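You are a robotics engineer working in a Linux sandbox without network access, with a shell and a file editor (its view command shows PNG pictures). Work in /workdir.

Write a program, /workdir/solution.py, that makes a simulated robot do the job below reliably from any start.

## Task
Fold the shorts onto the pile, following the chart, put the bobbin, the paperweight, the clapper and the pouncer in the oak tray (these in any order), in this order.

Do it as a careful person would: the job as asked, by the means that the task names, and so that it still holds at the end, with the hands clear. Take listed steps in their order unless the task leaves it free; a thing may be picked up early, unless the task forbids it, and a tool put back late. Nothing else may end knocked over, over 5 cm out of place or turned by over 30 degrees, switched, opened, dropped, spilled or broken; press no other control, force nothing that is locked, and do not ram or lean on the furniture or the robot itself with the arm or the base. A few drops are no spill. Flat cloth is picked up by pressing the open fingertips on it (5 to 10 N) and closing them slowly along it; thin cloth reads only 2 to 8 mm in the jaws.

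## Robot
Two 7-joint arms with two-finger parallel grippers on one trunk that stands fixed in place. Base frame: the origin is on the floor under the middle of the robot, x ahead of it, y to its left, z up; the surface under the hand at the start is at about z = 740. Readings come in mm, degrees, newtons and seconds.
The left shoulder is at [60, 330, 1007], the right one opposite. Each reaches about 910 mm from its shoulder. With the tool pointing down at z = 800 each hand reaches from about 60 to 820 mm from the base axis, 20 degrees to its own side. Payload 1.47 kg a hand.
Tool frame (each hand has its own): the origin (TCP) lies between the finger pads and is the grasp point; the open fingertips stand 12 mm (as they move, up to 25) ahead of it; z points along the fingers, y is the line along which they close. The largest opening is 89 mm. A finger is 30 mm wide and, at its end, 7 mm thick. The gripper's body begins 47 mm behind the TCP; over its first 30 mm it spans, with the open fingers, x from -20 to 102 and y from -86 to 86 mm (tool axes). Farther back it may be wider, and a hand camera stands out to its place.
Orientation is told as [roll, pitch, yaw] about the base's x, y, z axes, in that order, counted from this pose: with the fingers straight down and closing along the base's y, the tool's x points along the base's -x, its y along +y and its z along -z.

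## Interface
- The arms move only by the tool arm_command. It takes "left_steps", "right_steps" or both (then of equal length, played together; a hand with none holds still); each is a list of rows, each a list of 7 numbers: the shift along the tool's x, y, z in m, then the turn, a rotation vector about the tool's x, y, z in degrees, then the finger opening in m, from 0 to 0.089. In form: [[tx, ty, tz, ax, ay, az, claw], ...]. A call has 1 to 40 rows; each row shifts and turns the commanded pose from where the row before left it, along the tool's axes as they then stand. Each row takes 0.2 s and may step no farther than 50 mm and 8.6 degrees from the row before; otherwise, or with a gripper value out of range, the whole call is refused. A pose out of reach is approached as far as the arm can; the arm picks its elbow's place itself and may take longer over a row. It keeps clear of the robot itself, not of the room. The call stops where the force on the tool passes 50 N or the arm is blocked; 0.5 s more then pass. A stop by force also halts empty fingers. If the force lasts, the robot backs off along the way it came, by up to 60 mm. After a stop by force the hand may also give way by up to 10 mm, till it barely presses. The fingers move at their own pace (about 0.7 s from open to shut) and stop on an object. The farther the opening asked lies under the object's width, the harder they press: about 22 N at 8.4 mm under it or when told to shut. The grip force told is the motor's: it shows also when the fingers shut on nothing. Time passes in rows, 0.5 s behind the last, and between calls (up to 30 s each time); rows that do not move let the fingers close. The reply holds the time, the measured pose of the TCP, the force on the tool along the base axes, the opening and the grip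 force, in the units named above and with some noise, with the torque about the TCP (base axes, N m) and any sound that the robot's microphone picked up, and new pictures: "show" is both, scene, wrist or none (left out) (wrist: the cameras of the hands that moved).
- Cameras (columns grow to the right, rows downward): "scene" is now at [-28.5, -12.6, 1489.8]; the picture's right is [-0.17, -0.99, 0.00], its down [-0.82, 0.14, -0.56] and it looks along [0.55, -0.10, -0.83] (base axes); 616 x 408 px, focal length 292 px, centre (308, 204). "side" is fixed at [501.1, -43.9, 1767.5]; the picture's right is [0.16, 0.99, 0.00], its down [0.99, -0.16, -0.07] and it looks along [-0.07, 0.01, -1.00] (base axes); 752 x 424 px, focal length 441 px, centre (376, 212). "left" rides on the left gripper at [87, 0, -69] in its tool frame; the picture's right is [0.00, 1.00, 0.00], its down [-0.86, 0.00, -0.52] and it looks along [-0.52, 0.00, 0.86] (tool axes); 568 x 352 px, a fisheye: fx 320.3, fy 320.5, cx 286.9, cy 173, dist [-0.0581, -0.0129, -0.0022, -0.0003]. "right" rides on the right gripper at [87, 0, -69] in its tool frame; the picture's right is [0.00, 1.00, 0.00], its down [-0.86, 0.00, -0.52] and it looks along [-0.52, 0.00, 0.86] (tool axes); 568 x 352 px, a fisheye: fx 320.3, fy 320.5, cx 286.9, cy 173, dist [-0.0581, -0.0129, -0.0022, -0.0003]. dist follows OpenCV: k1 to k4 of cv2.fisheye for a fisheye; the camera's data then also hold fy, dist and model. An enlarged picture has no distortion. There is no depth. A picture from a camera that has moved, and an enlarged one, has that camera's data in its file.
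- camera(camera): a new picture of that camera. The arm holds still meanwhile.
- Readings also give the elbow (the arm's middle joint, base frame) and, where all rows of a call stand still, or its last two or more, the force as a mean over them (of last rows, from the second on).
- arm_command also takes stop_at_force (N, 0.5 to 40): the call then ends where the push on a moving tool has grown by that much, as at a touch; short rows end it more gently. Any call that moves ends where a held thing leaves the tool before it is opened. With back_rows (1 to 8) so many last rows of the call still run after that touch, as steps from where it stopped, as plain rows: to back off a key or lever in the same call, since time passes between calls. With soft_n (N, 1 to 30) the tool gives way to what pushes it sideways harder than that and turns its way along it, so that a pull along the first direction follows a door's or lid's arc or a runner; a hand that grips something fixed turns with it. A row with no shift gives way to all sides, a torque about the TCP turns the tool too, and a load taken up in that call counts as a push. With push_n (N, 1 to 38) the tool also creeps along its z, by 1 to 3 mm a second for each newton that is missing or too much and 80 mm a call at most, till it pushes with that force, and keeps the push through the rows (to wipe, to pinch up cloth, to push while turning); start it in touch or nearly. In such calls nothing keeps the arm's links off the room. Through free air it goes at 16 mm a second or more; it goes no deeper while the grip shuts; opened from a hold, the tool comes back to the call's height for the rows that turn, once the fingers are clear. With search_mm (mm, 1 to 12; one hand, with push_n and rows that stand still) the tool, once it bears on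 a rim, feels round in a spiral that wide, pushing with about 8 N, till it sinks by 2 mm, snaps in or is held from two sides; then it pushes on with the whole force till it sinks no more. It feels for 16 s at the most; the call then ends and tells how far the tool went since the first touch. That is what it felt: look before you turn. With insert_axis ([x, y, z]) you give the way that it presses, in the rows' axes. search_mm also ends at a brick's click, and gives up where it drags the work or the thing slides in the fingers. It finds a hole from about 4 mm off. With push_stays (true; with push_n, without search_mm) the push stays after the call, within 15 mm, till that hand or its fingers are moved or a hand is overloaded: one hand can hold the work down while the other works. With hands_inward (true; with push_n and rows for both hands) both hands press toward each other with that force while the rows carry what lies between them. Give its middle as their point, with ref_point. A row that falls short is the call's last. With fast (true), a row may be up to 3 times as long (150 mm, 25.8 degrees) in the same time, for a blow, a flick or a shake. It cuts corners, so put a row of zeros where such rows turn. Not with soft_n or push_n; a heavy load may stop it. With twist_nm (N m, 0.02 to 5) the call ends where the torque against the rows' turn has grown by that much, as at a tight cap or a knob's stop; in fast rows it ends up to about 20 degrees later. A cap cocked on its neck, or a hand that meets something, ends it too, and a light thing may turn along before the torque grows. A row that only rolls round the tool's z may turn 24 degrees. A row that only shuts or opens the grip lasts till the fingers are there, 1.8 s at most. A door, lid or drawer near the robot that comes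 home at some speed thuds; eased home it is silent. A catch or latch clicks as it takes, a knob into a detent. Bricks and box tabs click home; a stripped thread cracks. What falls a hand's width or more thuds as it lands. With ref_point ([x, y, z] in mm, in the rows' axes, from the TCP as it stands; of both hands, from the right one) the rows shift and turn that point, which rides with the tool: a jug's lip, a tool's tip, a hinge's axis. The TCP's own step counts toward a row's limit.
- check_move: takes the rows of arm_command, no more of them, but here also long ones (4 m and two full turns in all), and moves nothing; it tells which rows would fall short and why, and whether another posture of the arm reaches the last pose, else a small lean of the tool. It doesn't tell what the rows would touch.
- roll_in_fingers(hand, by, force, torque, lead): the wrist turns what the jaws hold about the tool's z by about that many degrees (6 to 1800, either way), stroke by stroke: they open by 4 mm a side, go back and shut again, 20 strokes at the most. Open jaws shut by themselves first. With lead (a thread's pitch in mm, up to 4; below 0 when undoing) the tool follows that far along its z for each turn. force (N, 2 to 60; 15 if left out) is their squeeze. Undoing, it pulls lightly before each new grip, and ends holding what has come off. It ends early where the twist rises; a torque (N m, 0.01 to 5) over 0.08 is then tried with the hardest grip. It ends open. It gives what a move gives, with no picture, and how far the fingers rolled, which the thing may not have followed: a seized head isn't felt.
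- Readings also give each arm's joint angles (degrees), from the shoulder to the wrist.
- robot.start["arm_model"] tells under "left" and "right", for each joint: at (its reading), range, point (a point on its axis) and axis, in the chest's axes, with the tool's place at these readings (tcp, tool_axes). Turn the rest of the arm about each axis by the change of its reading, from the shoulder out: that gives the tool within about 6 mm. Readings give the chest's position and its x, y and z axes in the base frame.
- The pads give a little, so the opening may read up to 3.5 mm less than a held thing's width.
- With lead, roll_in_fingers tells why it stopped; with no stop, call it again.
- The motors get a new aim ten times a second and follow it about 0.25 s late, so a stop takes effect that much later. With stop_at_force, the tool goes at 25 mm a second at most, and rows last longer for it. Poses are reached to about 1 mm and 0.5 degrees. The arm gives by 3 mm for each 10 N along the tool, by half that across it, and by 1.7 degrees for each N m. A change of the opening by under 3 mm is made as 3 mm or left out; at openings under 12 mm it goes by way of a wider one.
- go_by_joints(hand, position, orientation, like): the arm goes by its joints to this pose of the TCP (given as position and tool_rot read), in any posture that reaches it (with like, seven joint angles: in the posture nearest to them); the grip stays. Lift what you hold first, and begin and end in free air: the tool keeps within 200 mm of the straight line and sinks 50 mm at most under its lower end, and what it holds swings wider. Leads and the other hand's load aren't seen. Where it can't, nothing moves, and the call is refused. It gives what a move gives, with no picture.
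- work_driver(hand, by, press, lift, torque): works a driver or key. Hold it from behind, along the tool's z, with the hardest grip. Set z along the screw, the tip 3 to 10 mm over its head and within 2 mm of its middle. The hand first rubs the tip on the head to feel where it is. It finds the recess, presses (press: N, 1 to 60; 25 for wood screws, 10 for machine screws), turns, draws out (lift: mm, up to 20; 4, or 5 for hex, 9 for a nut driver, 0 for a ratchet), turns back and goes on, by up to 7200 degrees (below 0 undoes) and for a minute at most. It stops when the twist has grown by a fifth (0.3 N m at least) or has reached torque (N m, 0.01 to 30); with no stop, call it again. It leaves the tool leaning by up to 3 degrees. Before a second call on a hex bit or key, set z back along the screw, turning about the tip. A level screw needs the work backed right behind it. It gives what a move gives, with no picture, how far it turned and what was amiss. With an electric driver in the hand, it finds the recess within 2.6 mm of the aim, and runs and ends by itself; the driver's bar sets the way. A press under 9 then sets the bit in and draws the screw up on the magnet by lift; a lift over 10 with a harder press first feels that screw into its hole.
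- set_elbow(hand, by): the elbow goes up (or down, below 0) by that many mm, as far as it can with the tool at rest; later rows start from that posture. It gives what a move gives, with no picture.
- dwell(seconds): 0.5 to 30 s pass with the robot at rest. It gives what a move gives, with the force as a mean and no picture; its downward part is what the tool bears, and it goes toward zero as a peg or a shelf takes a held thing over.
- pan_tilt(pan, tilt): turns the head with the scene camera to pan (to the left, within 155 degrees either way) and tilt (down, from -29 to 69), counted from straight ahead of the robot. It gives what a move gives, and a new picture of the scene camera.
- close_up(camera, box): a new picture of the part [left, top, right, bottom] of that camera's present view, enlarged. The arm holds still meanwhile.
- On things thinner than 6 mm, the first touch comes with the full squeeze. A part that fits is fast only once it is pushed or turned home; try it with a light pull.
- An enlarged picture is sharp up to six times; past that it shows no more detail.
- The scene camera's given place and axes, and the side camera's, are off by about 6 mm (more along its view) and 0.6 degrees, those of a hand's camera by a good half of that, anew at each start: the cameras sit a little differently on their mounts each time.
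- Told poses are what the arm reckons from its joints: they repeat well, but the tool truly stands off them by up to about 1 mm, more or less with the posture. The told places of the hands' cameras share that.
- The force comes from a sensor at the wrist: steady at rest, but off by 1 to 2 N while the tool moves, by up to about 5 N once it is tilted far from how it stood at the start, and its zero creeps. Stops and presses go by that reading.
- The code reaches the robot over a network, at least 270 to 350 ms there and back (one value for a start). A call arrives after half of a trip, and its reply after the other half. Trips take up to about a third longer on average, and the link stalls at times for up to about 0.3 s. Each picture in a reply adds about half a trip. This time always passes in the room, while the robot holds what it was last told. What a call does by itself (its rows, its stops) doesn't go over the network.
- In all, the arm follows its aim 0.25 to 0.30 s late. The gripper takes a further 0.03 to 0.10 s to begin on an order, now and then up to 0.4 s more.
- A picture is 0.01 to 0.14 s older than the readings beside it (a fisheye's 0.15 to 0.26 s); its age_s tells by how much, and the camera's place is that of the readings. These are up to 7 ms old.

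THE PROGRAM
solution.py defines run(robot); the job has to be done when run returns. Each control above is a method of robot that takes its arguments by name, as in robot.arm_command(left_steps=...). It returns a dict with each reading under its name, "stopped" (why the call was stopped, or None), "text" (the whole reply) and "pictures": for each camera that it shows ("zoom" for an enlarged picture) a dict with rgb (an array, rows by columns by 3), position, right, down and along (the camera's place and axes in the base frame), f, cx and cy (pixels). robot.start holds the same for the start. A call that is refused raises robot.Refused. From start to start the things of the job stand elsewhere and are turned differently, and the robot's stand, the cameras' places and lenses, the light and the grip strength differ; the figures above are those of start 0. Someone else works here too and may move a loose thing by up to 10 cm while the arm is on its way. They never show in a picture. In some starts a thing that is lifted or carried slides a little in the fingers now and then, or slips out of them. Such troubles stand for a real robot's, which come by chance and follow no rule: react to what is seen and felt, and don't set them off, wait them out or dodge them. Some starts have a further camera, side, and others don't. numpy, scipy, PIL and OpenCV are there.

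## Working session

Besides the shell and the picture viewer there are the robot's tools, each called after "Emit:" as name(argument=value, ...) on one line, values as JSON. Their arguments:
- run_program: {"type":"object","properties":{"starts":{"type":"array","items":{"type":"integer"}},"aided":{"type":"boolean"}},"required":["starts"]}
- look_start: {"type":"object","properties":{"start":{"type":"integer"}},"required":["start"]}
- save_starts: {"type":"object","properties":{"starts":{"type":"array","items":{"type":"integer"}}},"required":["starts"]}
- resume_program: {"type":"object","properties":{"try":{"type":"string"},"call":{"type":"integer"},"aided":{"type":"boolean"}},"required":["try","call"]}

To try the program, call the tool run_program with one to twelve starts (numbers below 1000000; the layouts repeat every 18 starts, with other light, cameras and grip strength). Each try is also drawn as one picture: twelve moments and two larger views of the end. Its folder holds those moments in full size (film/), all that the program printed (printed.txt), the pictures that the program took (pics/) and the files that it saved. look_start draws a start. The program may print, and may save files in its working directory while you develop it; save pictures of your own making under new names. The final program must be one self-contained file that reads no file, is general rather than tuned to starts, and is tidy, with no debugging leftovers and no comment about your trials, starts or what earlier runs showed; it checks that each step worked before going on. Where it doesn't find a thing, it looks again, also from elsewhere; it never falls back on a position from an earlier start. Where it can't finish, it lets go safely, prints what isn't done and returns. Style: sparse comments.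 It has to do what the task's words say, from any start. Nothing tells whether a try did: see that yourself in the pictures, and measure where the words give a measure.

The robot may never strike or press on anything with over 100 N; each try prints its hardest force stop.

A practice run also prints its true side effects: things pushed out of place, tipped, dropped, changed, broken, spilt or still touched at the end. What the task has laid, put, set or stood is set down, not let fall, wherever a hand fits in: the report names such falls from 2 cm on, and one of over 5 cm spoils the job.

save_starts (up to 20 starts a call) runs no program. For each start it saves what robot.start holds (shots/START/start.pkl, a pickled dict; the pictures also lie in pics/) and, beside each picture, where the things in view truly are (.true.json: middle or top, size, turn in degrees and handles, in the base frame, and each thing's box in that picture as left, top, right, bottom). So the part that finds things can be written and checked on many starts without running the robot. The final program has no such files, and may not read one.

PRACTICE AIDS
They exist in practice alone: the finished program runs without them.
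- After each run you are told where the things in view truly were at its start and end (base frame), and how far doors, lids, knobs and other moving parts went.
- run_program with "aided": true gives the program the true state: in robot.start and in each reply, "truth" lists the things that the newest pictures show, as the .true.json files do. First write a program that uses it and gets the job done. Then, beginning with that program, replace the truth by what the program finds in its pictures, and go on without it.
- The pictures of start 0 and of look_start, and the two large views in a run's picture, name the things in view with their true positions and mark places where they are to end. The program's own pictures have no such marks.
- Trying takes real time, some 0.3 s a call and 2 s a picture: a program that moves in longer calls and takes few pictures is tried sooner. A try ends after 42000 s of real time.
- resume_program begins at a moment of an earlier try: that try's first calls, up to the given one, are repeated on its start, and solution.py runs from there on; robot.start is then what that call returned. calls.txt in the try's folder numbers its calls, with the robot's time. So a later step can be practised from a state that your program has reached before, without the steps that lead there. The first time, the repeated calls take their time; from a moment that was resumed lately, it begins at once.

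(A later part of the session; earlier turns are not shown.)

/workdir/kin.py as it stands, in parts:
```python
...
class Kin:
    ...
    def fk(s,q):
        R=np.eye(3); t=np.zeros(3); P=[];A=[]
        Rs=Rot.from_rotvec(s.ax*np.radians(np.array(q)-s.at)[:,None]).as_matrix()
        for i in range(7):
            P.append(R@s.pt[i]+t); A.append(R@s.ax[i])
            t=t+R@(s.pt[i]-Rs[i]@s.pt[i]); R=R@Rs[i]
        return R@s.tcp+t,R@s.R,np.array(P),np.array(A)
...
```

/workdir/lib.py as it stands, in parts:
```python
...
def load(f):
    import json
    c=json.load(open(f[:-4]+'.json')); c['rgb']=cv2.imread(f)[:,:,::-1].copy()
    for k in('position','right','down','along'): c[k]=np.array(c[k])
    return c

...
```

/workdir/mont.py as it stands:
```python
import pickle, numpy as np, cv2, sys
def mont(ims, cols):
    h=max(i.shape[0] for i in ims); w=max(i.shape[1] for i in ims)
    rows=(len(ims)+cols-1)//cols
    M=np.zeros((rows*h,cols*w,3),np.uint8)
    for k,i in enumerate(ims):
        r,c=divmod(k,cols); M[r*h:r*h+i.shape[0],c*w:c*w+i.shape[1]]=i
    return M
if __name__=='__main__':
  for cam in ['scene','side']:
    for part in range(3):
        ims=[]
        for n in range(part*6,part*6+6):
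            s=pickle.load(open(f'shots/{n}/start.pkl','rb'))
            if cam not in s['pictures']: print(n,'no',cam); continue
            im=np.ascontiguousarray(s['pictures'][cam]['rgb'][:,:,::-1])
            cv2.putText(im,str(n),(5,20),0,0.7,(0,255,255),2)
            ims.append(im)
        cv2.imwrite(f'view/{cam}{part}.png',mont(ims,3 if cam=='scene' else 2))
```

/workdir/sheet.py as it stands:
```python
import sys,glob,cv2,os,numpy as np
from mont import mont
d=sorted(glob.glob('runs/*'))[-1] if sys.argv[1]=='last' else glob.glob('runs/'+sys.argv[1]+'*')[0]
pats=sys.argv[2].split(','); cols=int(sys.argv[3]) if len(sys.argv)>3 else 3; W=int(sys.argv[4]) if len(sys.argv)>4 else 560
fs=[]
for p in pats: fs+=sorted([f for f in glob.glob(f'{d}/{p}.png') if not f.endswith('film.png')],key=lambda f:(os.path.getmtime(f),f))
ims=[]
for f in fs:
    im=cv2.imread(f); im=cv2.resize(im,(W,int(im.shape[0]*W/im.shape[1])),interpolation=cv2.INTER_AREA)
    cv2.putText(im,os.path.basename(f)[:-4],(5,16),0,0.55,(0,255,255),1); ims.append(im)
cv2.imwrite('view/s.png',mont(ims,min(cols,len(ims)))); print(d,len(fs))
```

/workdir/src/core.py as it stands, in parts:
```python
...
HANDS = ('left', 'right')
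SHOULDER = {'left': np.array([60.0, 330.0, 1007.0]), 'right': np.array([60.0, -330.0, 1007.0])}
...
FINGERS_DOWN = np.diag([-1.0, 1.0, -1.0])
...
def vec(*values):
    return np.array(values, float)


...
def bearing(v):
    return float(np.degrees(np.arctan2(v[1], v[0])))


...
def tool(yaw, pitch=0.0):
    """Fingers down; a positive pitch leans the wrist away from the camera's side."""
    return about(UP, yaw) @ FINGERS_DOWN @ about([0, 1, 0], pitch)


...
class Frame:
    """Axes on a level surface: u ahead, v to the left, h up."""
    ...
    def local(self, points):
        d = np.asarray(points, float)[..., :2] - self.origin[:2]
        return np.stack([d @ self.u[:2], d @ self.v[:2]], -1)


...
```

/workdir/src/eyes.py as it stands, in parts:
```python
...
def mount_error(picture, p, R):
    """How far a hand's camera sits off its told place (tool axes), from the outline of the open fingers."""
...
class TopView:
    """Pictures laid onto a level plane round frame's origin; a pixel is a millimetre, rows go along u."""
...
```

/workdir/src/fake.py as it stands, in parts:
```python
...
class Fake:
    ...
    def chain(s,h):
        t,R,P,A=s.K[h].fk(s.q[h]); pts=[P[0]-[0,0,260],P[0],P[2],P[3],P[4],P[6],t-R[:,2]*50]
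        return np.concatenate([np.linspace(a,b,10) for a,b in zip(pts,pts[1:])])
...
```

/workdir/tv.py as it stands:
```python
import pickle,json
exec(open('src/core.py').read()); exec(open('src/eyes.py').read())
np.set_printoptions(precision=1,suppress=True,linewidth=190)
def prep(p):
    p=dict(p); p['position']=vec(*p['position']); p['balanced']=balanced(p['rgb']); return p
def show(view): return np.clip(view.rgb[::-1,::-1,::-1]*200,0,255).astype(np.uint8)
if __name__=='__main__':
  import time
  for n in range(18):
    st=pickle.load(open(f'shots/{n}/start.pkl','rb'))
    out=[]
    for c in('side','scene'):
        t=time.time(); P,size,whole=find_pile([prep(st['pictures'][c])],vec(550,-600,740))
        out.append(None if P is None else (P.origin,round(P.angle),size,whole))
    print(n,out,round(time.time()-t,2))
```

Emit:
run_program(starts=[1,2], aided=true)

```text
start 1: the program crashed; ended at 35 s after 17 calls; force stops 0; side effects: none; picture: runs/011_start1/film.png
truly, at the start (base frame, mm): blue shorts middle [434.0, -250.0, 743.0], its own corners (two of the hem, then the upper outer ends) [[253.0, -10.0, 748.0], [253.0, -490.0, 748.0], [617.0, -398.0, 748.0], [616.0, -105.0, 752.0]], the middle of its top edge [617.0, -250.0, 742.0], 100% lying open; bobbin middle [446.0, 242.0, 760.0], turned -55.0 degrees; hem tray top [539.0, 93.0, 744.0], turned -95.0 degrees; paperweight middle [258.0, 30.0, 758.0], turned -90.0 degrees; clapper middle [298.0, 309.0, 756.0], turned 156.0 degrees; pouncer middle [391.0, 156.0, 753.0], turned -107.0 degrees; oak tray middle [539.0, 93.0, 752.0], turned -95.0 degrees; folding chart middle [767.0, -268.0, 873.0], turned -78.0 degrees
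truly, at the end (base frame, mm): blue shorts middle [431.0, -229.0, 745.0], its own corners (two of the hem, then the upper outer ends) [[253.0, -9.0, 746.0], [239.0, -379.0, 742.0], [594.0, -398.0, 744.0], [616.0, -105.0, 752.0]], the middle of its top edge [615.0, -250.0, 742.0], 91% lying open; bobbin middle [446.0, 242.0, 760.0], turned -55.0 degrees; hem tray top [539.0, 93.0, 744.0], turned -95.0 degrees; paperweight middle [258.0, 30.0, 758.0], turned -90.0 degrees; clapper middle [298.0, 309.0, 756.0], turned 156.0 degrees; pouncer middle [391.0, 156.0, 753.0], turned -107.0 degrees; folding chart middle [767.0, -268.0, 873.0], turned -78.0 degrees; folded grey shorts middle [464.0, -644.0, 747.0], turned -76.0 degrees; folded grey shorts middle [472.0, -652.0, 763.0], turned -73.0 degrees; oak tray middle [539.0, 93.0, 752.0], turned -95.0 degrees
. ] 0.017766132612962338 240.0 147.00004897958368 366.89226538590316 True [array([250. , -13.5]), array([ 250. , -493.5]), array([ 617. , -397.5]), array([ 616.8, -103.5])] {'left': [], 'right': [array([-1.7,  4.5, -2.8]), array([-2.4,  5.7, -2.8]), array([-2.2,  5.5, -3.1])]}
#9 arm_c t=20.0 rt=53 r p=[298,-414,765] r=[1,0,90] F=[0.6,0.2,2.0] w=56.3 g=0.3 q=[-40,-14,26,172,16,22,59]  
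#10 arm_c t=21.3 rt=78 r p=[298,-414,764] r=[0,0,90] F=[0.1,0.4,2.8] w=56.3 g=0.0 q=[-40,-14,26,172,16,22,59]  
#11 arm_c t=23.5 rt=106 r p=[298,-305,818] r=[0,0,90] F=[-0.1,-0.1,0.0] w=56.0 g=0.1 q=[-19,-35,32,171,27,43,76]  
#12 arm_c t=26.8 rt=114 r p=[451,-359,940] r=[0,24,176] F=[0.0,0.5,0.3] w=89.0 g=0.0 q=[-9,-28,5,157,5,26,-3]  
#13 right truth [431,-229,745] [[253,-9,746],[239,-379,742],[594,-398,744],[616,-105,752]] [615,-250,742] 775
#14 arm_c t=29.4 rt=121 r p=[305,-381,963] r=[0,5,168] F=[0.0,0.5,-0.3] w=89.0 g=0.0 q=[-15,-52,3,159,3,67,-2]  
#15 right truth [431,-229,745] [[253,-9,746],[239,-379,742],[594,-398,744],[616,-105,752]] [615,-250,742] 775
slid [ 240.  -380.5  740. ] [ 596.  -396.4  740. ]
#16 go_by t=34.2 rt=134 r p=[556,-386,865] r=[0,-10,-19] F=[0.1,0.2,0.0] w=89.0 g=0.0 q=[-58,12,52,128,-20,35,-151]  
Traceback (most recent call last):
  File "solution.py", line 477, in run
    leg_on_leg(arms,F,hem,waist,length,H,W)
    ~~~~~~~~~~^^^^^^^^^^^^^^^^^^^^^^^^^^^^^
  File "solution.py", line 370, in leg_on_leg
    arms.swing('left', hem_corner + 25 * F.u + 70 * F.v + 140 * UP, Rl)
    ~~~~~~~~~~^^^^^^^^^^^^^^^^^^^^^^^^^^^^^^^^^^^^^^^^^^^^^^^^^^^^^^^^^
  File "solution.py", line 154, in swing
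    self.now = self.robot.go_by_joints(hand=hand, position=p.tolist(), orientation=turn.tolist(),
               ~~~~~~~~~~~~~~~~~~~~~~~^^^^^^^^^^^^^^^^^^^^^^^^^^^^^^^^^^^^^^^^^^^^^^^^^^^^^^^^^^^
  File "solution.py", line 438, in call
    r=getattr(s.robot,name)(**kw); s.note(r)
Refused: it found no way there; nothing moved

start 2: the program ran to its end; ended at 119 s after 52 calls; force stops 2, the hardest at 71 N; side effects: none; picture: runs/011_start2/film.png
truly, at the start (base frame, mm): blue shorts middle [584.0, -250.0, 743.0], its own corners (two of the hem, then the upper outer ends) [[403.0, -10.0, 748.0], [403.0, -490.0, 748.0], [767.0, -397.0, 748.0], [766.0, -105.0, 752.0]], the middle of its top edge [767.0, -250.0, 742.0], 100% lying open; bobbin middle [426.0, 171.0, 760.0], turned 2.0 degrees; hem tray top [678.0, 69.0, 744.0], turned -83.0 degrees; paperweight middle [584.0, 249.0, 758.0], turned 89.0 degrees; clapper middle [453.0, 265.0, 756.0], turned 145.0 degrees; pouncer middle [501.0, 56.0, 753.0], turned 24.0 degrees; oak tray middle [678.0, 69.0, 752.0], turned -83.0 degrees
truly, at the end (base frame, mm): blue shorts middle [646.0, -558.0, 774.0], its own corners (two of the hem, then the upper outer ends) [[621.0, -706.0, 774.0], [592.0, -417.0, 749.0], [671.0, -414.0, 750.0], [597.0, -496.0, 756.0]], the middle of its top edge [731.0, -464.0, 741.0], 37% lying open; bobbin middle [426.0, 171.0, 760.0], turned 2.0 degrees; hem tray top [678.0, 69.0, 744.0], turned -83.0 degrees; paperweight middle [584.0, 249.0, 758.0], turned 89.0 degrees; clapper middle [453.0, 265.0, 756.0], turned 145.0 degrees; pouncer middle [501.0, 56.0, 753.0], turned 24.0 degrees; oak tray middle [678.0, 69.0, 752.0], turned -83.0 degrees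; folded grey shorts middle [594.0, -663.0, 763.0], turned -87.0 degrees; folded grey shorts middle [591.0, -665.0, 747.0], turned -89.0 degrees
.9 rt=474 r p=[505,-172,946] r=[2,41,-159] F=[3.4,34.9,-9.0] w=82.7 g=0.0 q=[12,-14,6,155,-3,-2,3]  
#35 right truth [587,-129,788] [[477,0,913],[634,-11,775],[701,-88,764],[705,-77,747]] [727,-219,749] 971
fold2 [102.  10.] [328. 260.] [215.4 131.5] 34881 True
edge [137. 100.]
#36 arm_c t=87.5 rt=520 r p=[547,-127,884] r=[-1,4,-92] F=[-4.9,34.8,9.0] w=58.7 g=0.1 q=[42,16,-22,111,12,52,-75]  
#37 arm_c t=88.8 rt=539 r p=[549,-123,853] r=[-1,5,-92] F=[1.8,5.2,0.5] w=58.3 g=0.1 q=[39,19,-19,112,15,48,-76] stopped in row 3 (left hand): the force on the tool passed its limit at 56 N (the readings are from after the stop) (hand on the other arm); the commanded pose is now the measured one 
#38 arm_c t=91.8 rt=587 r p=[576,-115,848] r=[0,5,-90] F=[-8.9,8.7,5.7] w=18.7 g=16.9 q=[37,24,-18,106,15,49,-79]  
#39 arm_c t=95.5 rt=637 r p=[590,-149,1111] r=[0,-1,-90] F=[0.1,-0.3,-0.9] w=2.0 g=4.5 q=[33,20,-20,67,5,93,-74]  
#40 scene truth [609,-146,853] [[705,-203,990],[621,-42,749],[671,-84,748],[585,-125,741]] [692,-203,765] 1104
#41 arm_c t=102.9 rt=709 r p=[734,-636,1027] r=[-24,0,92] F=[0.0,0.2,-0.5] w=2.0 g=3.9 q=[-6,46,-42,55,46,69,44]  
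#42 scene truth [678,-551,808] [[778,-703,886],[593,-416,749],[671,-415,750],[599,-499,761]] [729,-461,742] 1021
#43 arm_c t=105.9 rt=757 r p=[609,-640,908] r=[0,0,92] F=[-0.1,0.1,0.3] w=2.0 g=4.0 q=[3,44,-49,77,33,73,40]  
#44 scene truth [664,-560,776] [[643,-691,778],[592,-418,749],[672,-415,751],[599,-498,759]] [729,-461,742] 902
#45 arm_c t=108.4 rt=799 r p=[508,-645,818] r=[0,0,92] F=[0.8,0.0,0.2] w=2.0 g=4.7 q=[10,38,-52,107,37,53,28]  
#46 right truth [643,-557,774] [[620,-706,773],[592,-417,749],[671,-414,750],[597,-496,756]] [731,-464,741] 831
#47 arm_c t=110.8 rt=825 r p=[488,-645,863] r=[0,0,92] F=[-0.1,0.1,0.1] w=51.7 g=0.1 q=[15,32,-58,109,32,57,29]  
#48 arm_c t=112.6 rt=828 r p=[484,-660,941] r=[0,0,122] F=[0.2,-0.1,0.0] w=51.7 g=0.0 q=[12,23,-57,103,21,65,5]  
#49 arm_c t=114.8 rt=832 r p=[458,-572,1001] r=[0,42,148] F=[0.0,0.0,0.5] w=88.4 g=0.0 q=[10,-30,-45,148,-59,19,43]  
#50 right truth [646,-558,774] [[621,-706,774],[592,-417,749],[671,-414,750],[597,-496,756]] [731,-464,741] 826
laid [-97. -80.] [159. 226.] (array([40.4, 77.8]), -20.92449951171875, array([222.4, 297.9])) False
#51 arm_c t=118.1 rt=840 r p=[447,-762,1071] r=[0,0,-170] F=[0.5,0.0,0.0] w=88.4 g=0.1 q=[88,-40,-106,69,-38,95,-37]  
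#52 scene truth [646,-558,774] [[621,-706,774],[592,-417,749],[671,-414,750],[597,-496,756]] [731,-464,741] 826
```

```bash
cd /workdir && ls runs
```

```text
002_start0
003_start0
004_start6
005_start2
006_start6
007_start6
008_start2
009_start2
010_start1
010_start2
011_start1
011_start2
```

```bash
cd /workdir && head -40 runs/011_start2/printed.txt | cut -c1-330; head -14 runs/011_start1/printed.txt | cut -c1-250; python3 sheet.py 011_start2 'v0*' 4 420; ls -la --time-style=full-iso runs/011_start1/printed.txt runs/011_start2/printed.txt runs/011_start*/v004_right.png
```

```text
#1 scene truth [584,-250,743] [[403,-10,748],[403,-490,748],[767,-397,748],[766,-105,752]] [767,-250,742] 759
coarse [ 391.  -257.5  740. ] True
#2 arm_c t=5.3 rt=12 l p=[400,330,1021] r=[0,0,140] F=[0.2,-0.1,0.1] w=88.9 g=0.1 q=[6,-27,-5,133,-2,73,-37]  
#3 go_by t=9.1 rt=20 r p=[444,-569,1021] r=[0,40,148] F=[0.5,-0.2,0.1] w=88.9 g=0.0 q=[-30,-28,-1,152,-1,15,1]  
#4 right truth [584,-250,743] [[403,-10,748],[403,-490,748],[767,-397,748],[766,-105,752]] [767,-250,742] 759
pile [ 594.5 -656.   771. ] 2.045408248901367 [214.4 234.9] True {'left': [], 'right': [array([  0. ,  -1. , -12.7])]}
#5 arm_c t=12.5 rt=30 r p=[517,-276,969] r=[0,40,-173] F=[0.1,-0.5,0.1] w=88.9 g=0.0 q=[3,-20,4,156,5,3,-4]  
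#6 right truth [584,-250,743] [[403,-10,748],[403,-490,748],[767,-397,748],[766,-105,752]] [767,-250,742] 759
#7 arm_c t=14.6 rt=36 r p=[408,-267,988] r=[0,18,-170] F=[0.4,-0.3,0.1] w=88.9 g=0.0 q=[3,-38,6,152,5,47,-4]  
#8 right truth [584,-250,743] [[403,-10,748],[403,-490,748],[767,-397,748],[766,-105,752]] [767,-250,742] 759
shorts [ 403.  -250.8  740. ] -0.14856133770379643 238.67000000000002 147.00340132119393 367.0037995716121 True [array([403. , -12.2]), array([ 403. , -489.5]), array([ 769. , -399.5]), array([ 771. , -105.5])] {'left': [], 'right': [array([  0. ,  -1. , -12.7]), array([  0.2,  -1.5, -12.2]), array([  2.6,  -2.9, -14.1])]}
#9 arm_c t=19.6 rt=52 r p=[453,-408,764] r=[0,0,90] F=[-1.1,0.4,4.7] w=56.3 g=0.8 q=[-25,11,13,143,-6,26,83]  
#10 arm_c t=20.8 rt=68 r p=[452,-408,765] r=[0,0,90] F=[0.2,0.3,1.9] w=56.1 g=0.2 q=[-25,10,13,143,-5,26,83]  
#11 arm_c t=23.1 rt=95 r p=[452,-304,820] r=[0,0,90] F=[0.3,-0.3,0.2] w=56.1 g=0.0 q=[-15,0,19,143,0,35,93]  
#12 arm_c t=26.6 rt=106 r p=[540,-355,930] r=[0,42,177] F=[0.0,0.2,0.0] w=88.9 g=0.1 q=[-2,-8,-7,153,-36,-7,29]  
#13 right truth [581,-229,745] [[403,-9,746],[381,-367,747],[744,-397,744],[766,-105,751]] [767,-250,742] 780
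#14 arm_c t=28.9 rt=112 r p=[408,-374,947] r=[0,18,173] F=[-0.1,-0.2,-0.1] w=88.9 g=0.0 q=[14,-37,-21,156,-20,42,15]  
#15 right truth [581,-229,745] [[403,-9,746],[381,-367,747],[744,-397,744],[766,-105,751]] [767,-250,742] 780
slid [ 380.7 -369.8  740. ] [ 748.6 -395.8  740. ]
#16 go_by t=34.0 rt=125 r p=[708,-386,865] r=[0,-10,-18] F=[0.2,0.0,0.2] w=88.9 g=0.1 q=[-33,40,37,88,-32,52,-147]  
#17 go_by t=37.5 rt=133 l p=[406,-300,880] r=[0,23,155] F=[-0.1,0.1,0.0] w=88.9 g=0.1 q=[69,42,-7,77,-14,43,49]  
#18 arm_c t=39.7 rt=144 l p=[398,-369,770] r=[0,23,155] F=[-0.2,0.0,-0.3] w=46.0 g=0.0 q=[70,68,-6,49,-13,46,51]  
#18 arm_c t=39.7 rt=144 r p=[732,-397,768] r=[0,-10,-18] F=[0.2,0.2,1.4] w=46.0 g=0.7 q=[-28,52,31,82,-37,45,-146]  
#19 arm_c t=42.3 rt=174 l p=[410,-352,770] r=[1,24,155] F=[-1.2,-1.8,5.1] w=4.4 g=3.9 q=[69,63,-6,58,-13,41,51]  
#19 arm_c t=42.3 rt=174 r p=[734,-378,769] r=[0,-10,-18] F=[0.0,-2.5,6.4] w=3.5 g=3.9 q=[-26,52,31,82,-38,44,-144]  
#20 arm_c t=47.0 rt=225 l p=[420,-22,776] r=[0,10,-160] F=[2.8,-2.4,2.2] w=2.4 g=19.9 q=[57,22,-10,124,-10,30,76]  
#20 arm_c t=47.0 rt=225 r p=[755,-116,774] r=[0,-10,-17] F=[-2.7,0.2,0.9] w=3.5 g=3.0 q=[3,64,29,56,-37,59,-128]  
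#21 arm_c t=49.8 rt=243 l p=[418,-14,818] r=[0,10,-160] F=[0.0,-0.3,0.0] w=39.6 g=0.0 q=[57,15,-10,125,-10,36,75]  
#21 arm_c t=49.8 rt=243 r p=[755,-108,819] r=[0,-10,-17] F=[-0.1,0.0,0.0] w=39.6 g=0.1 q=[4,61,30,54,-36,64,-129]  
#22 arm_c t=52.9 rt=247 l p=[434,158,910] r=[0,0,-90] F=[0.1,-0.5,0.0] w=39.6 g=0.1 q=[45,-7,-20,134,-2,52,116]  
#22 arm_c t=52.9 rt=247 r p=[600,-291,970] r=[0,-10,-17] F=[0.3,-0.1,-0.4] w=39.6 g=0.1 q=[-37,10,45,110,-13,54,-148]  
#23 go_by t=57.0 rt=253 r p=[534,-185,928] r=[0,42,-163] F=[0.4,-0.6,-0.2] w=39.6 g=0.0 q=[20,-6,0,152,12,-8,-10]  
#24 arm_c t=59.7 rt=256 r p=[534,-184,931] r=[0,42,-163] F=[0.6,-0.3,0.3] w=88.9 g=0.0 q=[19,-6,0,152,12,-7,-10]  
#25 right truth [585,-140,746] [[404,-6,742],[408,-24,754],[760,-113,764],[766,-100,747]] [767,-243,752] 770
#26 arm_c t=61.7 rt=260 r p=[413,-163,940] r=[0,24,-155] F=[0.4,-0.2,0.2] w=88.9 g=0.1 q=[15,-29,10,157,10,26,-6]  
#27 right truth [585,-140,746] [[404,-6,742],[408,-24,754],[760,-113,764],[766,-100,747]] [767,-243,752] 770
fold1 [-3.  7.] [378. 241.] 69464 True [array([  0., 241.]), array([ 1., 34.]), array([371., 150.]), array([378.,   7.])]
#28 arm_c t=66.4 rt=268 r p=[423,-221,869] r=[0,0,90] F=[0.0,-0.2,0.0] w=62.0 g=0.0 q=[-19,-10,36,143,8,45,100]  
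#29 arm_c t=69.1 rt=279 l p=[419,-43,764] r=[0,0,-90] F=[-0.4,-0.2,3.6] w=62.5 g=0.7 q=[54,27,-8,117,6,35,131]  
#29 arm_c t=69.1 rt=279 r p=[418,-193,764] r=[0,0,90] F=[-0.1,-1.7,4.5] w=62.5 g=1.2 q=[-17,10,36,147,-14,25,121]  
#1 scene truth [434,-250,743] [[253,-10,748],[253,-490,748],[617,-398,748],[616,-105,752]] [617,-250,742] 759
coarse [ 246.  -258.5  740. ] True
#2 arm_c t=5.3 rt=12 l p=[400,329,1020] r=[0,0,140] F=[0.3,0.3,-0.3] w=89.0 g=0.0 q=[46,-35,-36,133,-20,77,-19]  
#3 go_by t=9.0 rt=20 r p=[378,-573,1028] r=[0,28,142] F=[0.1,0.1,-0.1] w=89.0 g=0.0 q=[-37,-35,0,148,0,38,0]  
#4 right truth [434,-250,743] [[253,-10,748],[253,-490,748],[617,-398,748],[616,-105,752]] [617,-250,742] 759
pile [ 470.3 -645.5  771. ] 14.38139533996582 [216.6 235. ] True {'left': [], 'right': [array([-1.7,  4.5, -2.8])]}
#5 arm_c t=12.5 rt=30 r p=[443,-271,980] r=[0,24,-171] F=[-0.4,0.3,0.0] w=89.0 g=0.0 q=[-3,-34,11,153,11,35,-8]  
#6 right truth [434,-250,743] [[253,-10,748],[253,-490,748],[617,-398,748],[616,-105,752]] [617,-250,742] 759
#7 arm_c t=14.6 rt=36 r p=[320,-257,1003] r=[0,6,-165] F=[0.2,0.4,0.5] w=89.0 g=0.0 q=[0,-48,11,150,10,72,-9]  
#8 right truth [434,-250,743] [[253,-10,748],[253,-490,748],[617,-398,748],[616,-105,752]] [617,-250,742] 759
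shorts [ 250.  -253.5  740. ] 0.017766132612962338 240.0 147.00004897958368 366.89226538590316 True [array([250. , -13.5]), array([ 250. , -493.5]), array([ 617. , -397.5]), array([ 616.8, -103.5])] {'left': [], 'right': [array([-1.7,  4.5, -2.8]), a
#9 arm_c t=20.0 rt=53 r p=[298,-414,765] r=[1,0,90] F=[0.6,0.2,2.0] w=56.3 g=0.3 q=[-40,-14,26,172,16,22,59]  
#10 arm_c t=21.3 rt=78 r p=[298,-414,764] r=[0,0,90] F=[0.1,0.4,2.8] w=56.3 g=0.0 q=[-40,-14,26,172,16,22,59]  
#11 arm_c t=23.5 rt=106 r p=[298,-305,818] r=[0,0,90] F=[-0.1,-0.1,0.0] w=56.0 g=0.1 q=[-19,-35,32,171,27,43,76]  
runs/011_start2 15
-rw-r--r-- 1 agent agent   3568 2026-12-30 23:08:08.387361404 +0000 runs/011_start1/printed.txt
-rw-r--r-- 1 agent agent 253286 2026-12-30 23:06:15.539366471 +0000 runs/011_start1/v004_right.png
-rw-r--r-- 1 agent agent   8360 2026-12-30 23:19:55.295759015 +0000 runs/011_start2/printed.txt
-rw-r--r-- 1 agent agent 282484 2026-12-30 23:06:17.083366402 +0000 runs/011_start2/v004_right.png
```

View /workdir/view/s.png

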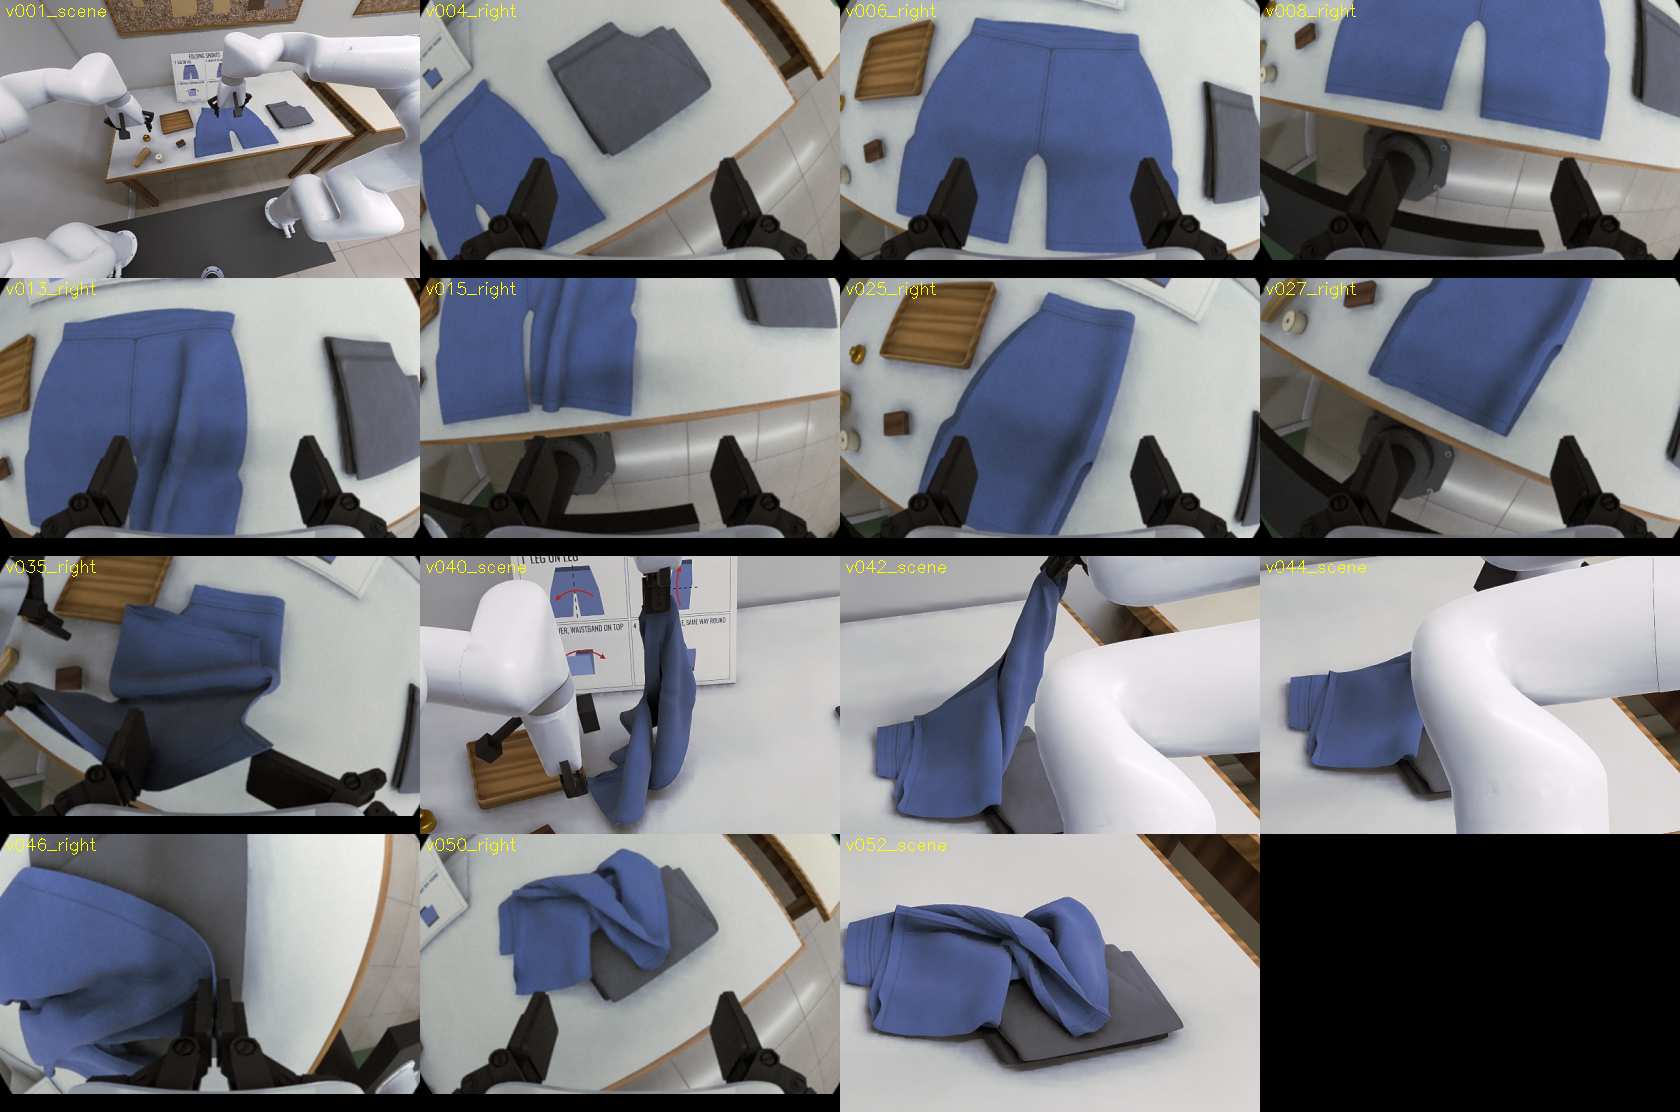

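```bash
cd /workdir && sed -n 41,52p runs/011_start2/printed.txt | cut -c1-400; ls runs/011_start2/film
```

```text
#30 arm_c t=72.1 rt=317 l p=[450,-44,769] r=[0,0,-90] F=[-2.9,0.0,7.0] w=8.4 g=20.0 q=[51,29,-8,112,6,38,129]  
#30 arm_c t=72.1 rt=317 r p=[448,-192,769] r=[0,0,90] F=[-1.8,1.0,6.1] w=9.2 g=20.0 q=[-16,13,34,141,-16,28,121]  
#31 arm_c t=75.6 rt=366 l p=[666,-43,794] r=[0,0,-90] F=[-0.1,-0.4,2.0] w=8.4 g=19.7 q=[35,64,-8,45,8,70,118]  
#31 arm_c t=75.6 rt=366 r p=[665,-194,793] r=[0,0,90] F=[-0.1,0.7,0.0] w=9.2 g=19.9 q=[-8,43,26,88,-22,53,115]  
#32 arm_c t=77.7 rt=393 l p=[673,-42,837] r=[0,0,-90] F=[-0.1,-0.8,0.1] w=49.9 g=0.1 q=[34,67,-8,33,8,79,119]  
#32 arm_c t=77.7 rt=393 r p=[673,-194,839] r=[0,0,90] F=[0.1,-0.2,0.1] w=49.9 g=0.0 q=[-7,41,27,84,-20,59,114]  
#33 arm_c t=79.8 rt=421 l p=[515,4,910] r=[2,-4,-90] F=[-0.6,-7.7,0.4] w=49.5 g=0.1 q=[43,17,-9,105,6,53,120] stopped in row 7 (right hand): the force on the tool passed its limit at 71 N (the readings are from after the stop); the commanded pose is now the measured one 
#33 arm_c t=79.8 rt=421 r p=[534,-167,902] r=[0,-4,94] F=[-2.3,8.4,-0.7] w=50.4 g=0.4 q=[-18,11,37,117,-4,52,107] stopped in row 7 (right hand): the force on the tool passed its limit at 71 N (the readings are from after the stop); the commanded pose is now the measured one 
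#34 arm_c t=83.9 rt=474 r p=[505,-172,946] r=[2,41,-159] F=[3.4,34.9,-9.0] w=82.7 g=0.0 q=[12,-14,6,155,-3,-2,3]  
#35 right truth [587,-129,788] [[477,0,913],[634,-11,775],[701,-88,764],[705,-77,747]] [727,-219,749] 971
fold2 [102.  10.] [328. 260.] [215.4 131.5] 34881 True
edge [137. 100.]
00_0s.png
01_5s.png
02_13s.png
03_27s.png
04_40s.png
05_53s.png
06_60s.png
07_72s.png
08_84s.png
09_103s.png
10_108s.png
11_119s.png
```

View /workdir/runs/011_start2/film.png

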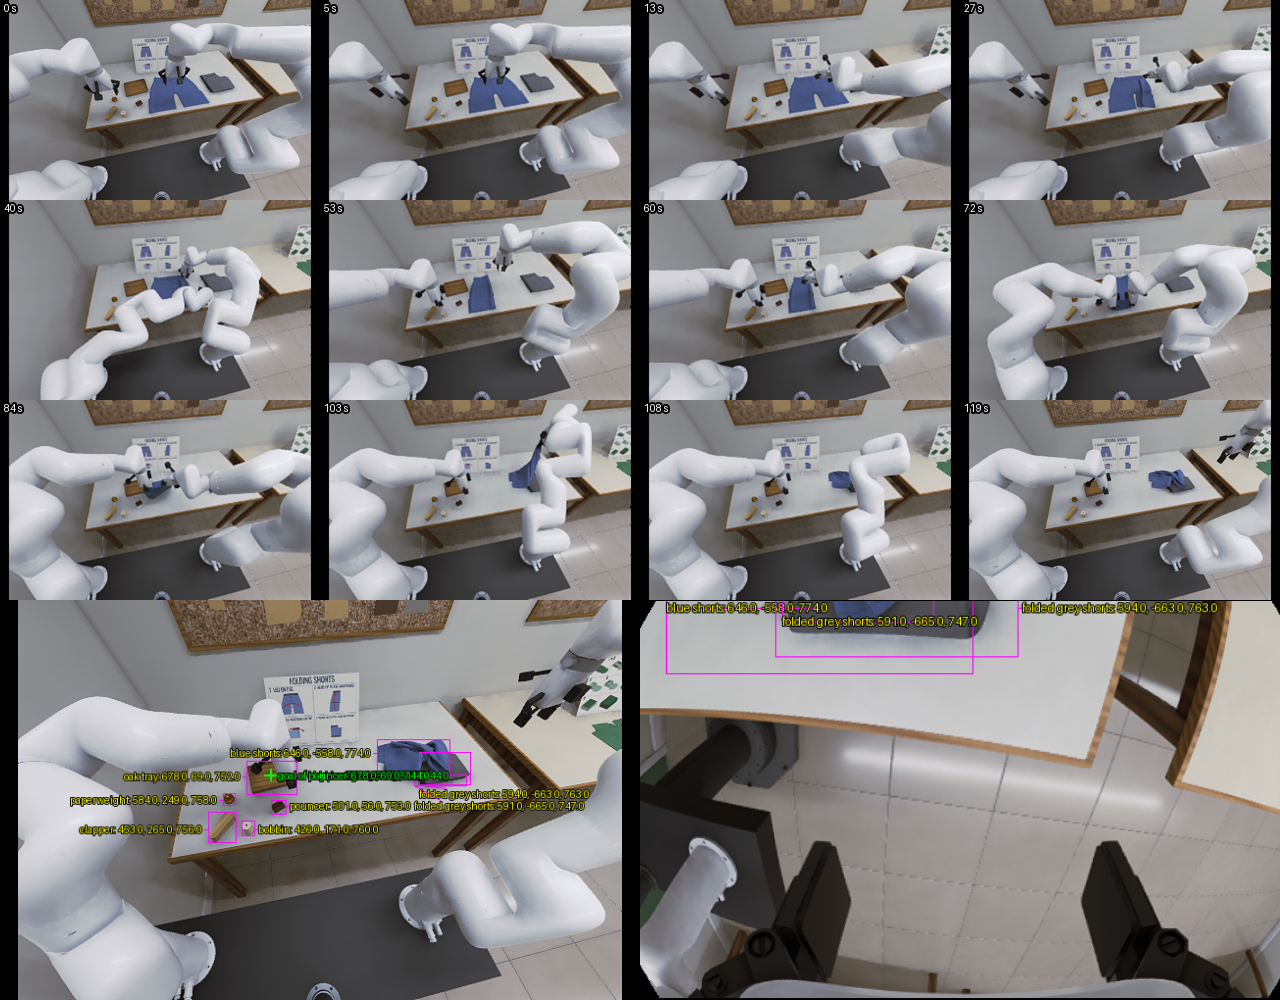

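```bash
cd /workdir && python3 - <<'E'
import cv2,numpy as np
from mont import mont
a=cv2.imread('runs/011_start2/v035_right.png'); a=(255*(a/255.)**0.6).astype(np.uint8); a=cv2.resize(a,None,fx=1.6,fy=1.6,interpolation=cv2.INTER_CUBIC)
b=cv2.imread('runs/011_start2/film/08_84s.png'); print(b.shape); h,w=b.shape[:2]
b=cv2.resize(b[int(h*.2):int(h*.6),int(w*.33):int(w*.66)],(750,560),interpolation=cv2.INTER_CUBIC)
c=cv2.imread('runs/009_start2/e_l.png'); c=(255*(c/255.)**0.6).astype(np.uint8); c=cv2.resize(c[130:,100:450],None,fx=2.4,fy=2.4,interpolation=cv2.INTER_CUBIC)
d=cv2.imread('runs/009_start2/e_r.png'); d=(255*(d/255.)**0.6).astype(np.uint8); d=cv2.resize(d[130:,100:450],None,fx=2.4,fy=2.4,interpolation=cv2.INTER_CUBIC)
cv2.imwrite('view/s.png',mont([a,b,c,d],2))
E
```

```text
(400, 640, 3)
```

View /workdir/view/s.png

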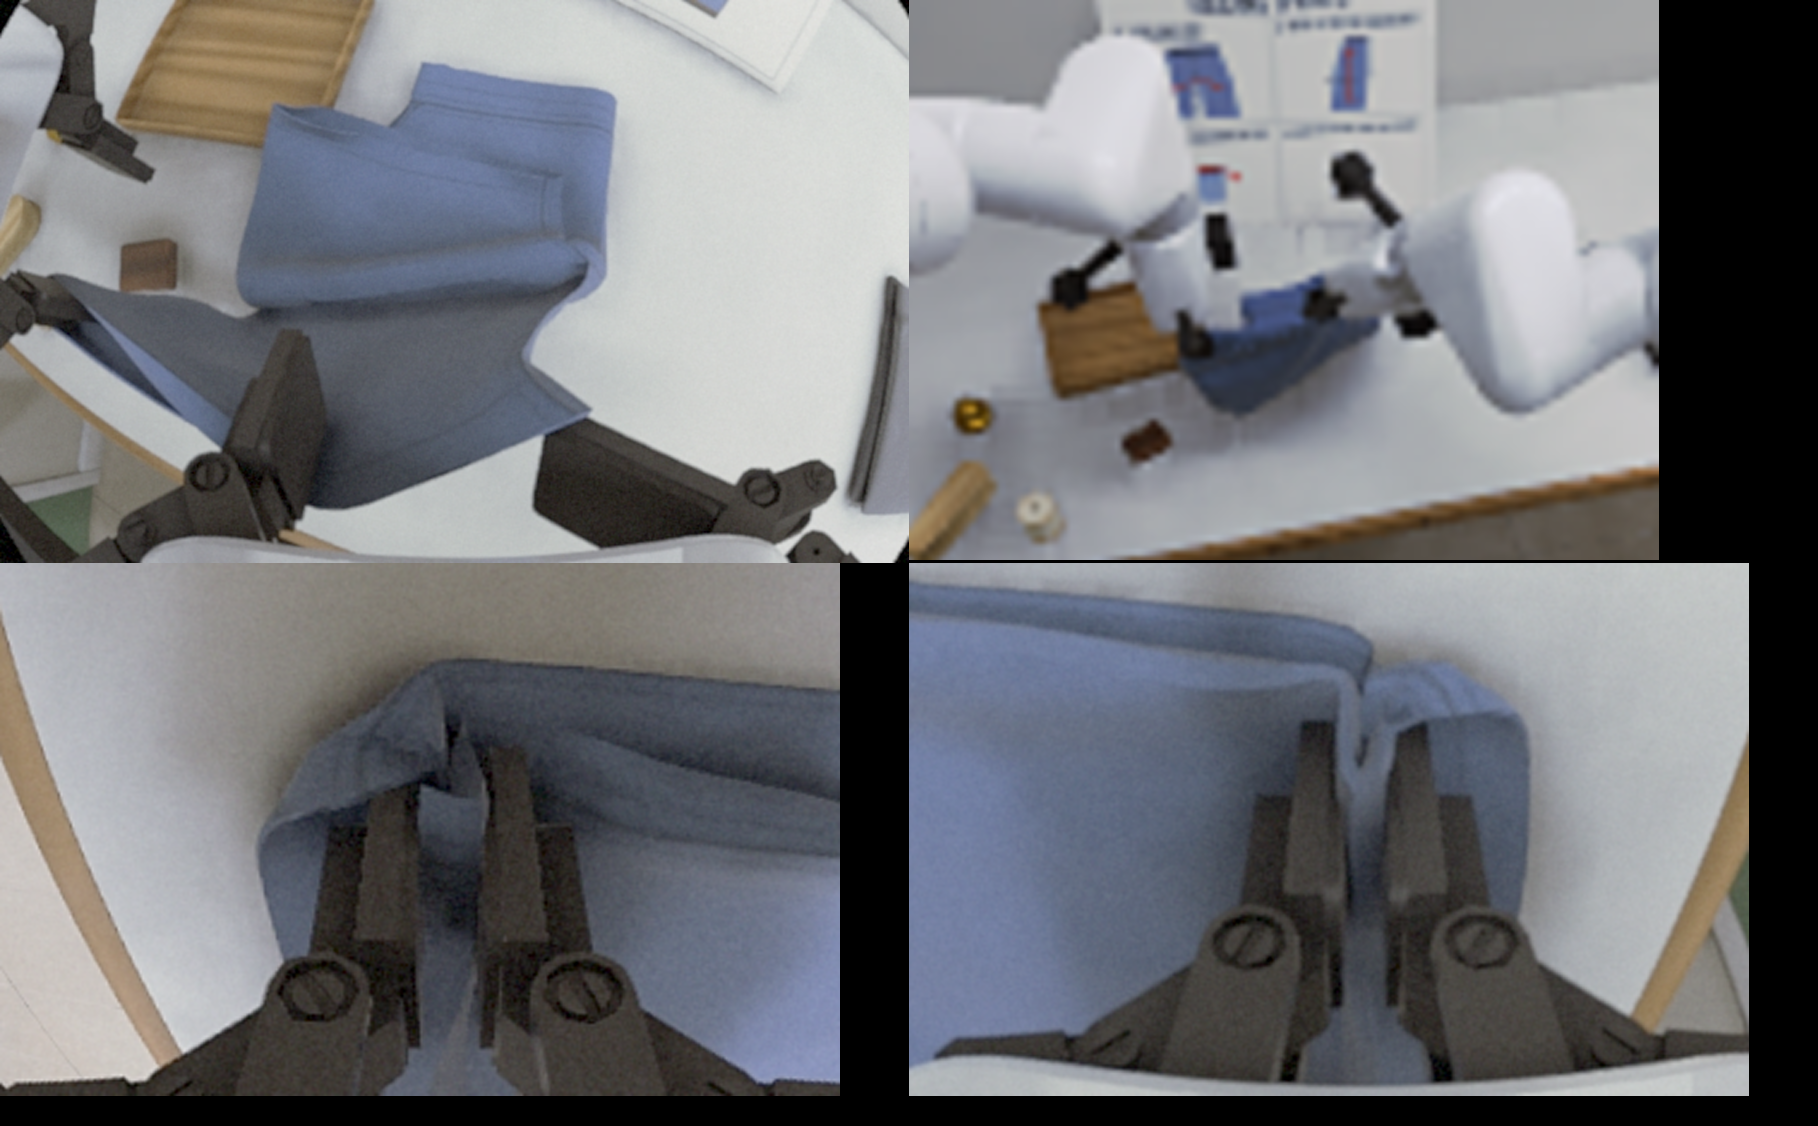

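```bash
cd /workdir && cat > t1.py <<'E'
import sys; sys.path.insert(0,'src')
from fake import *
exec(open('src/core.py').read())
f=Fake(1)
def gap():
    d=np.linalg.norm(f.chain('left')[:,None]-f.chain('right')[None],axis=2); i,j=np.unravel_index(d.argmin(),d.shape); return int(d.min()),int(i//10),int(j//10)
def ik(h,p,R,like): f.q[h],e=f.K[h].ik(p,R,like,pull=np.array(like,float)); return round(e)
f.q['right']=np.array([-58,12,52,128,-20,35,-151.]); ik('left',vec(265,-310,880),tool(155,13),[75,35,0,90,0,55,50]); print('refused',gap(),f.K['right'].fk(f.q['right'])[2][3])
for x0,yc in((253,-250),(303,-300),(253,-150),(403,-250)):
  for out in(55,80,100):
    res=[]
    az=bearing(vec(x0+320,yc-137,0)-SHOULDER['right'])
    e=ik('right',vec(x0+305,yc-137,830),tool(min(-15,az-12),-10),[az-out/2,35,out,90,-out/2,55,-160])
    for y,z,pi in((-310,880,13),(-250,830,13),(-375,815,13),(-375,770,13),(-335,815,5),(-335,770,5)):
        if x0>300: pi+=10
        e2=ik('left',vec(x0+5,y,z),tool(155,pi),[75,35,0,90,0,55,50]); res.append((gap(),e2))
    print(x0,yc,out,f.q['right'].round(),f.K['right'].fk(f.q['right'])[2][3].round(),res)
E
python3 t1.py
```

```text
refused (173, 4, 1) [ 143.99354355 -386.28172619 1286.68027208]
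253 -250 55 [ -51.   17.   45.  129.  -27.   32. -148.] [ 166. -401. 1276.] [((164, 4, 1), 0), ((192, 4, 0), 0), ((142, 4, 1), 0), ((146, 3, 0), 0), ((173, 4, 1), 0), ((176, 4, 0), 0)]
253 -250 80 [ -68.   26.   63.  127.  -43.   38. -137.] [ 161. -452. 1259.] [((168, 4, 1), 0), ((192, 4, 0), 0), ((145, 4, 1), 0), ((146, 3, 0), 0), ((175, 4, 1), 0), ((176, 4, 0), 0)]
253 -250 100 [ -75.   36.   72.  126.  -55.   45. -130.] [ 157. -495. 1234.] [((170, 4, 1), 0), ((192, 4, 0), 0), ((147, 4, 1), 0), ((146, 3, 0), 0), ((177, 4, 0), 0), ((176, 4, 0), 0)]
303 -300 55 [ -50.   28.   42.  115.  -33.   38. -145.] [ 197. -438. 1248.] [((190, 4, 1), 0), ((221, 4, 0), 0), ((166, 3, 1), 0), ((170, 3, 0), 0), ((195, 4, 1), 0), ((199, 4, 0), 0)]
303 -300 80 [ -63.   36.   57.  114.  -48.   45. -136.] [ 189. -483. 1227.] [((195, 4, 1), 0), ((221, 4, 0), 0), ((169, 4, 1), 0), ((170, 3, 0), 0), ((198, 4, 1), 0), ((199, 4, 0), 0)]
303 -300 100 [ -69.   44.   67.  112.  -58.   51. -131.] [ 184. -517. 1202.] [((197, 4, 1), 0), ((221, 4, 0), 0), ((170, 4, 0), 0), ((170, 3, 0), 0), ((199, 4, 0), 0), ((199, 4, 0), 0)]
253 -150 55 [ -37.   17.   43.  129.  -28.   32. -139.] [ 178. -374. 1277.] [((160, 4, 1), 0), ((192, 4, 0), 0), ((138, 3, 1), 0), ((146, 3, 1), 0), ((169, 4, 1), 0), ((175, 3, 1), 0)]
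253 -150 80 [ -54.   25.   61.  127.  -42.   38. -129.] [ 183. -420. 1262.] [((163, 4, 1), 0), ((192, 4, 0), 0), ((142, 4, 1), 0), ((146, 3, 0), 0), ((172, 4, 1), 0), ((176, 4, 0), 0)]
253 -150 100 [ -62.   34.   71.  126.  -54.   45. -121.] [ 188. -463. 1240.] [((166, 4, 1), 0), ((192, 4, 0), 0), ((143, 4, 1), 0), ((146, 3, 0), 0), ((173, 4, 1), 0), ((176, 4, 0), 0)]
403 -250 55 [ -34.   43.   38.   90.  -37.   49. -146.] [ 270. -432. 1191.] [((184, 4, 3), 0), ((259, 4, 3), 0), ((199, 4, 3), 0), ((236, 4, 3), 0), ((200, 4, 3), 0), ((234, 4, 3), 0)]
403 -250 80 [ -43.   51.   53.   88.  -51.   55. -139.] [ 269. -467. 1168.] [((195, 4, 3), 0), ((269, 4, 3), 0), ((200, 4, 3), 0), ((237, 4, 3), 0), ((204, 4, 3), 0), ((238, 4, 3), 0)]
403 -250 100 [ -48.   57.   63.   87.  -61.   61. -136.] [ 269. -491. 1144.] [((201, 4, 3), 0), ((275, 4, 3), 0), ((197, 4, 3), 0), ((234, 4, 3), 0), ((205, 4, 3), 0), ((238, 4, 3), 0)]
```

```bash
cd /workdir && cat > ov.py <<'E'
import sys,glob
from tv import *
from mont import mont
def pic(f):
    r=pickle.load(open(f,'rb')); c=f.split('_')[-1][:-4]; p=prep(r['pictures'][c])
    if c in HANDS:
        R=Rotation.from_euler('xyz',r[c+'_tool_rot'],degrees=True).as_matrix()@FINGERS_DOWN
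        if r[c+'_grip_width']>88:
            e,k=mount_error(p,vec(*r[c+'_position']),R); p['position']=p['position']+R@e
    return p,r
def panel(fs,half=220,centre=None,h=8,zoom=1.5,ang=0):
    P=[pic(f) for f in fs]; t=[t for t in P[-1][1].get('truth',[]) if t['name']=='blue shorts']
    c=vec(*(centre if centre is not None else t[0]['centre'][:2]),740)
    v=TopView([p for p,_ in P],Frame(c,ang),half,h); im=np.clip(v.rgb[::-1,::-1,::-1]**0.8*235,0,255).astype(np.uint8)
    im=cv2.resize(im,None,fx=zoom,fy=zoom,interpolation=cv2.INTER_CUBIC)
    for q in (t[0]['own_corners']+[t[0]['neck']] if t else []):
        u,w=v.frame.local(q); cv2.circle(im,(int((half-w)*zoom),int((half-u)*zoom)),3,(0,0,255),1)
    return im
if __name__=='__main__':
    ims=[panel([glob.glob(f'runs/{a.split(":")[0]}/v{int(k):03d}_*.pkl')[0] for k in a.split(':')[1].split('+')],zoom=2) for a in sys.argv[1:]]
    cv2.imwrite('view/s.png',mont(ims,min(len(ims),3)))
E
python3 ov.py 011_start2:25+27 011_start2:13+15
```

```text
(no output)
```

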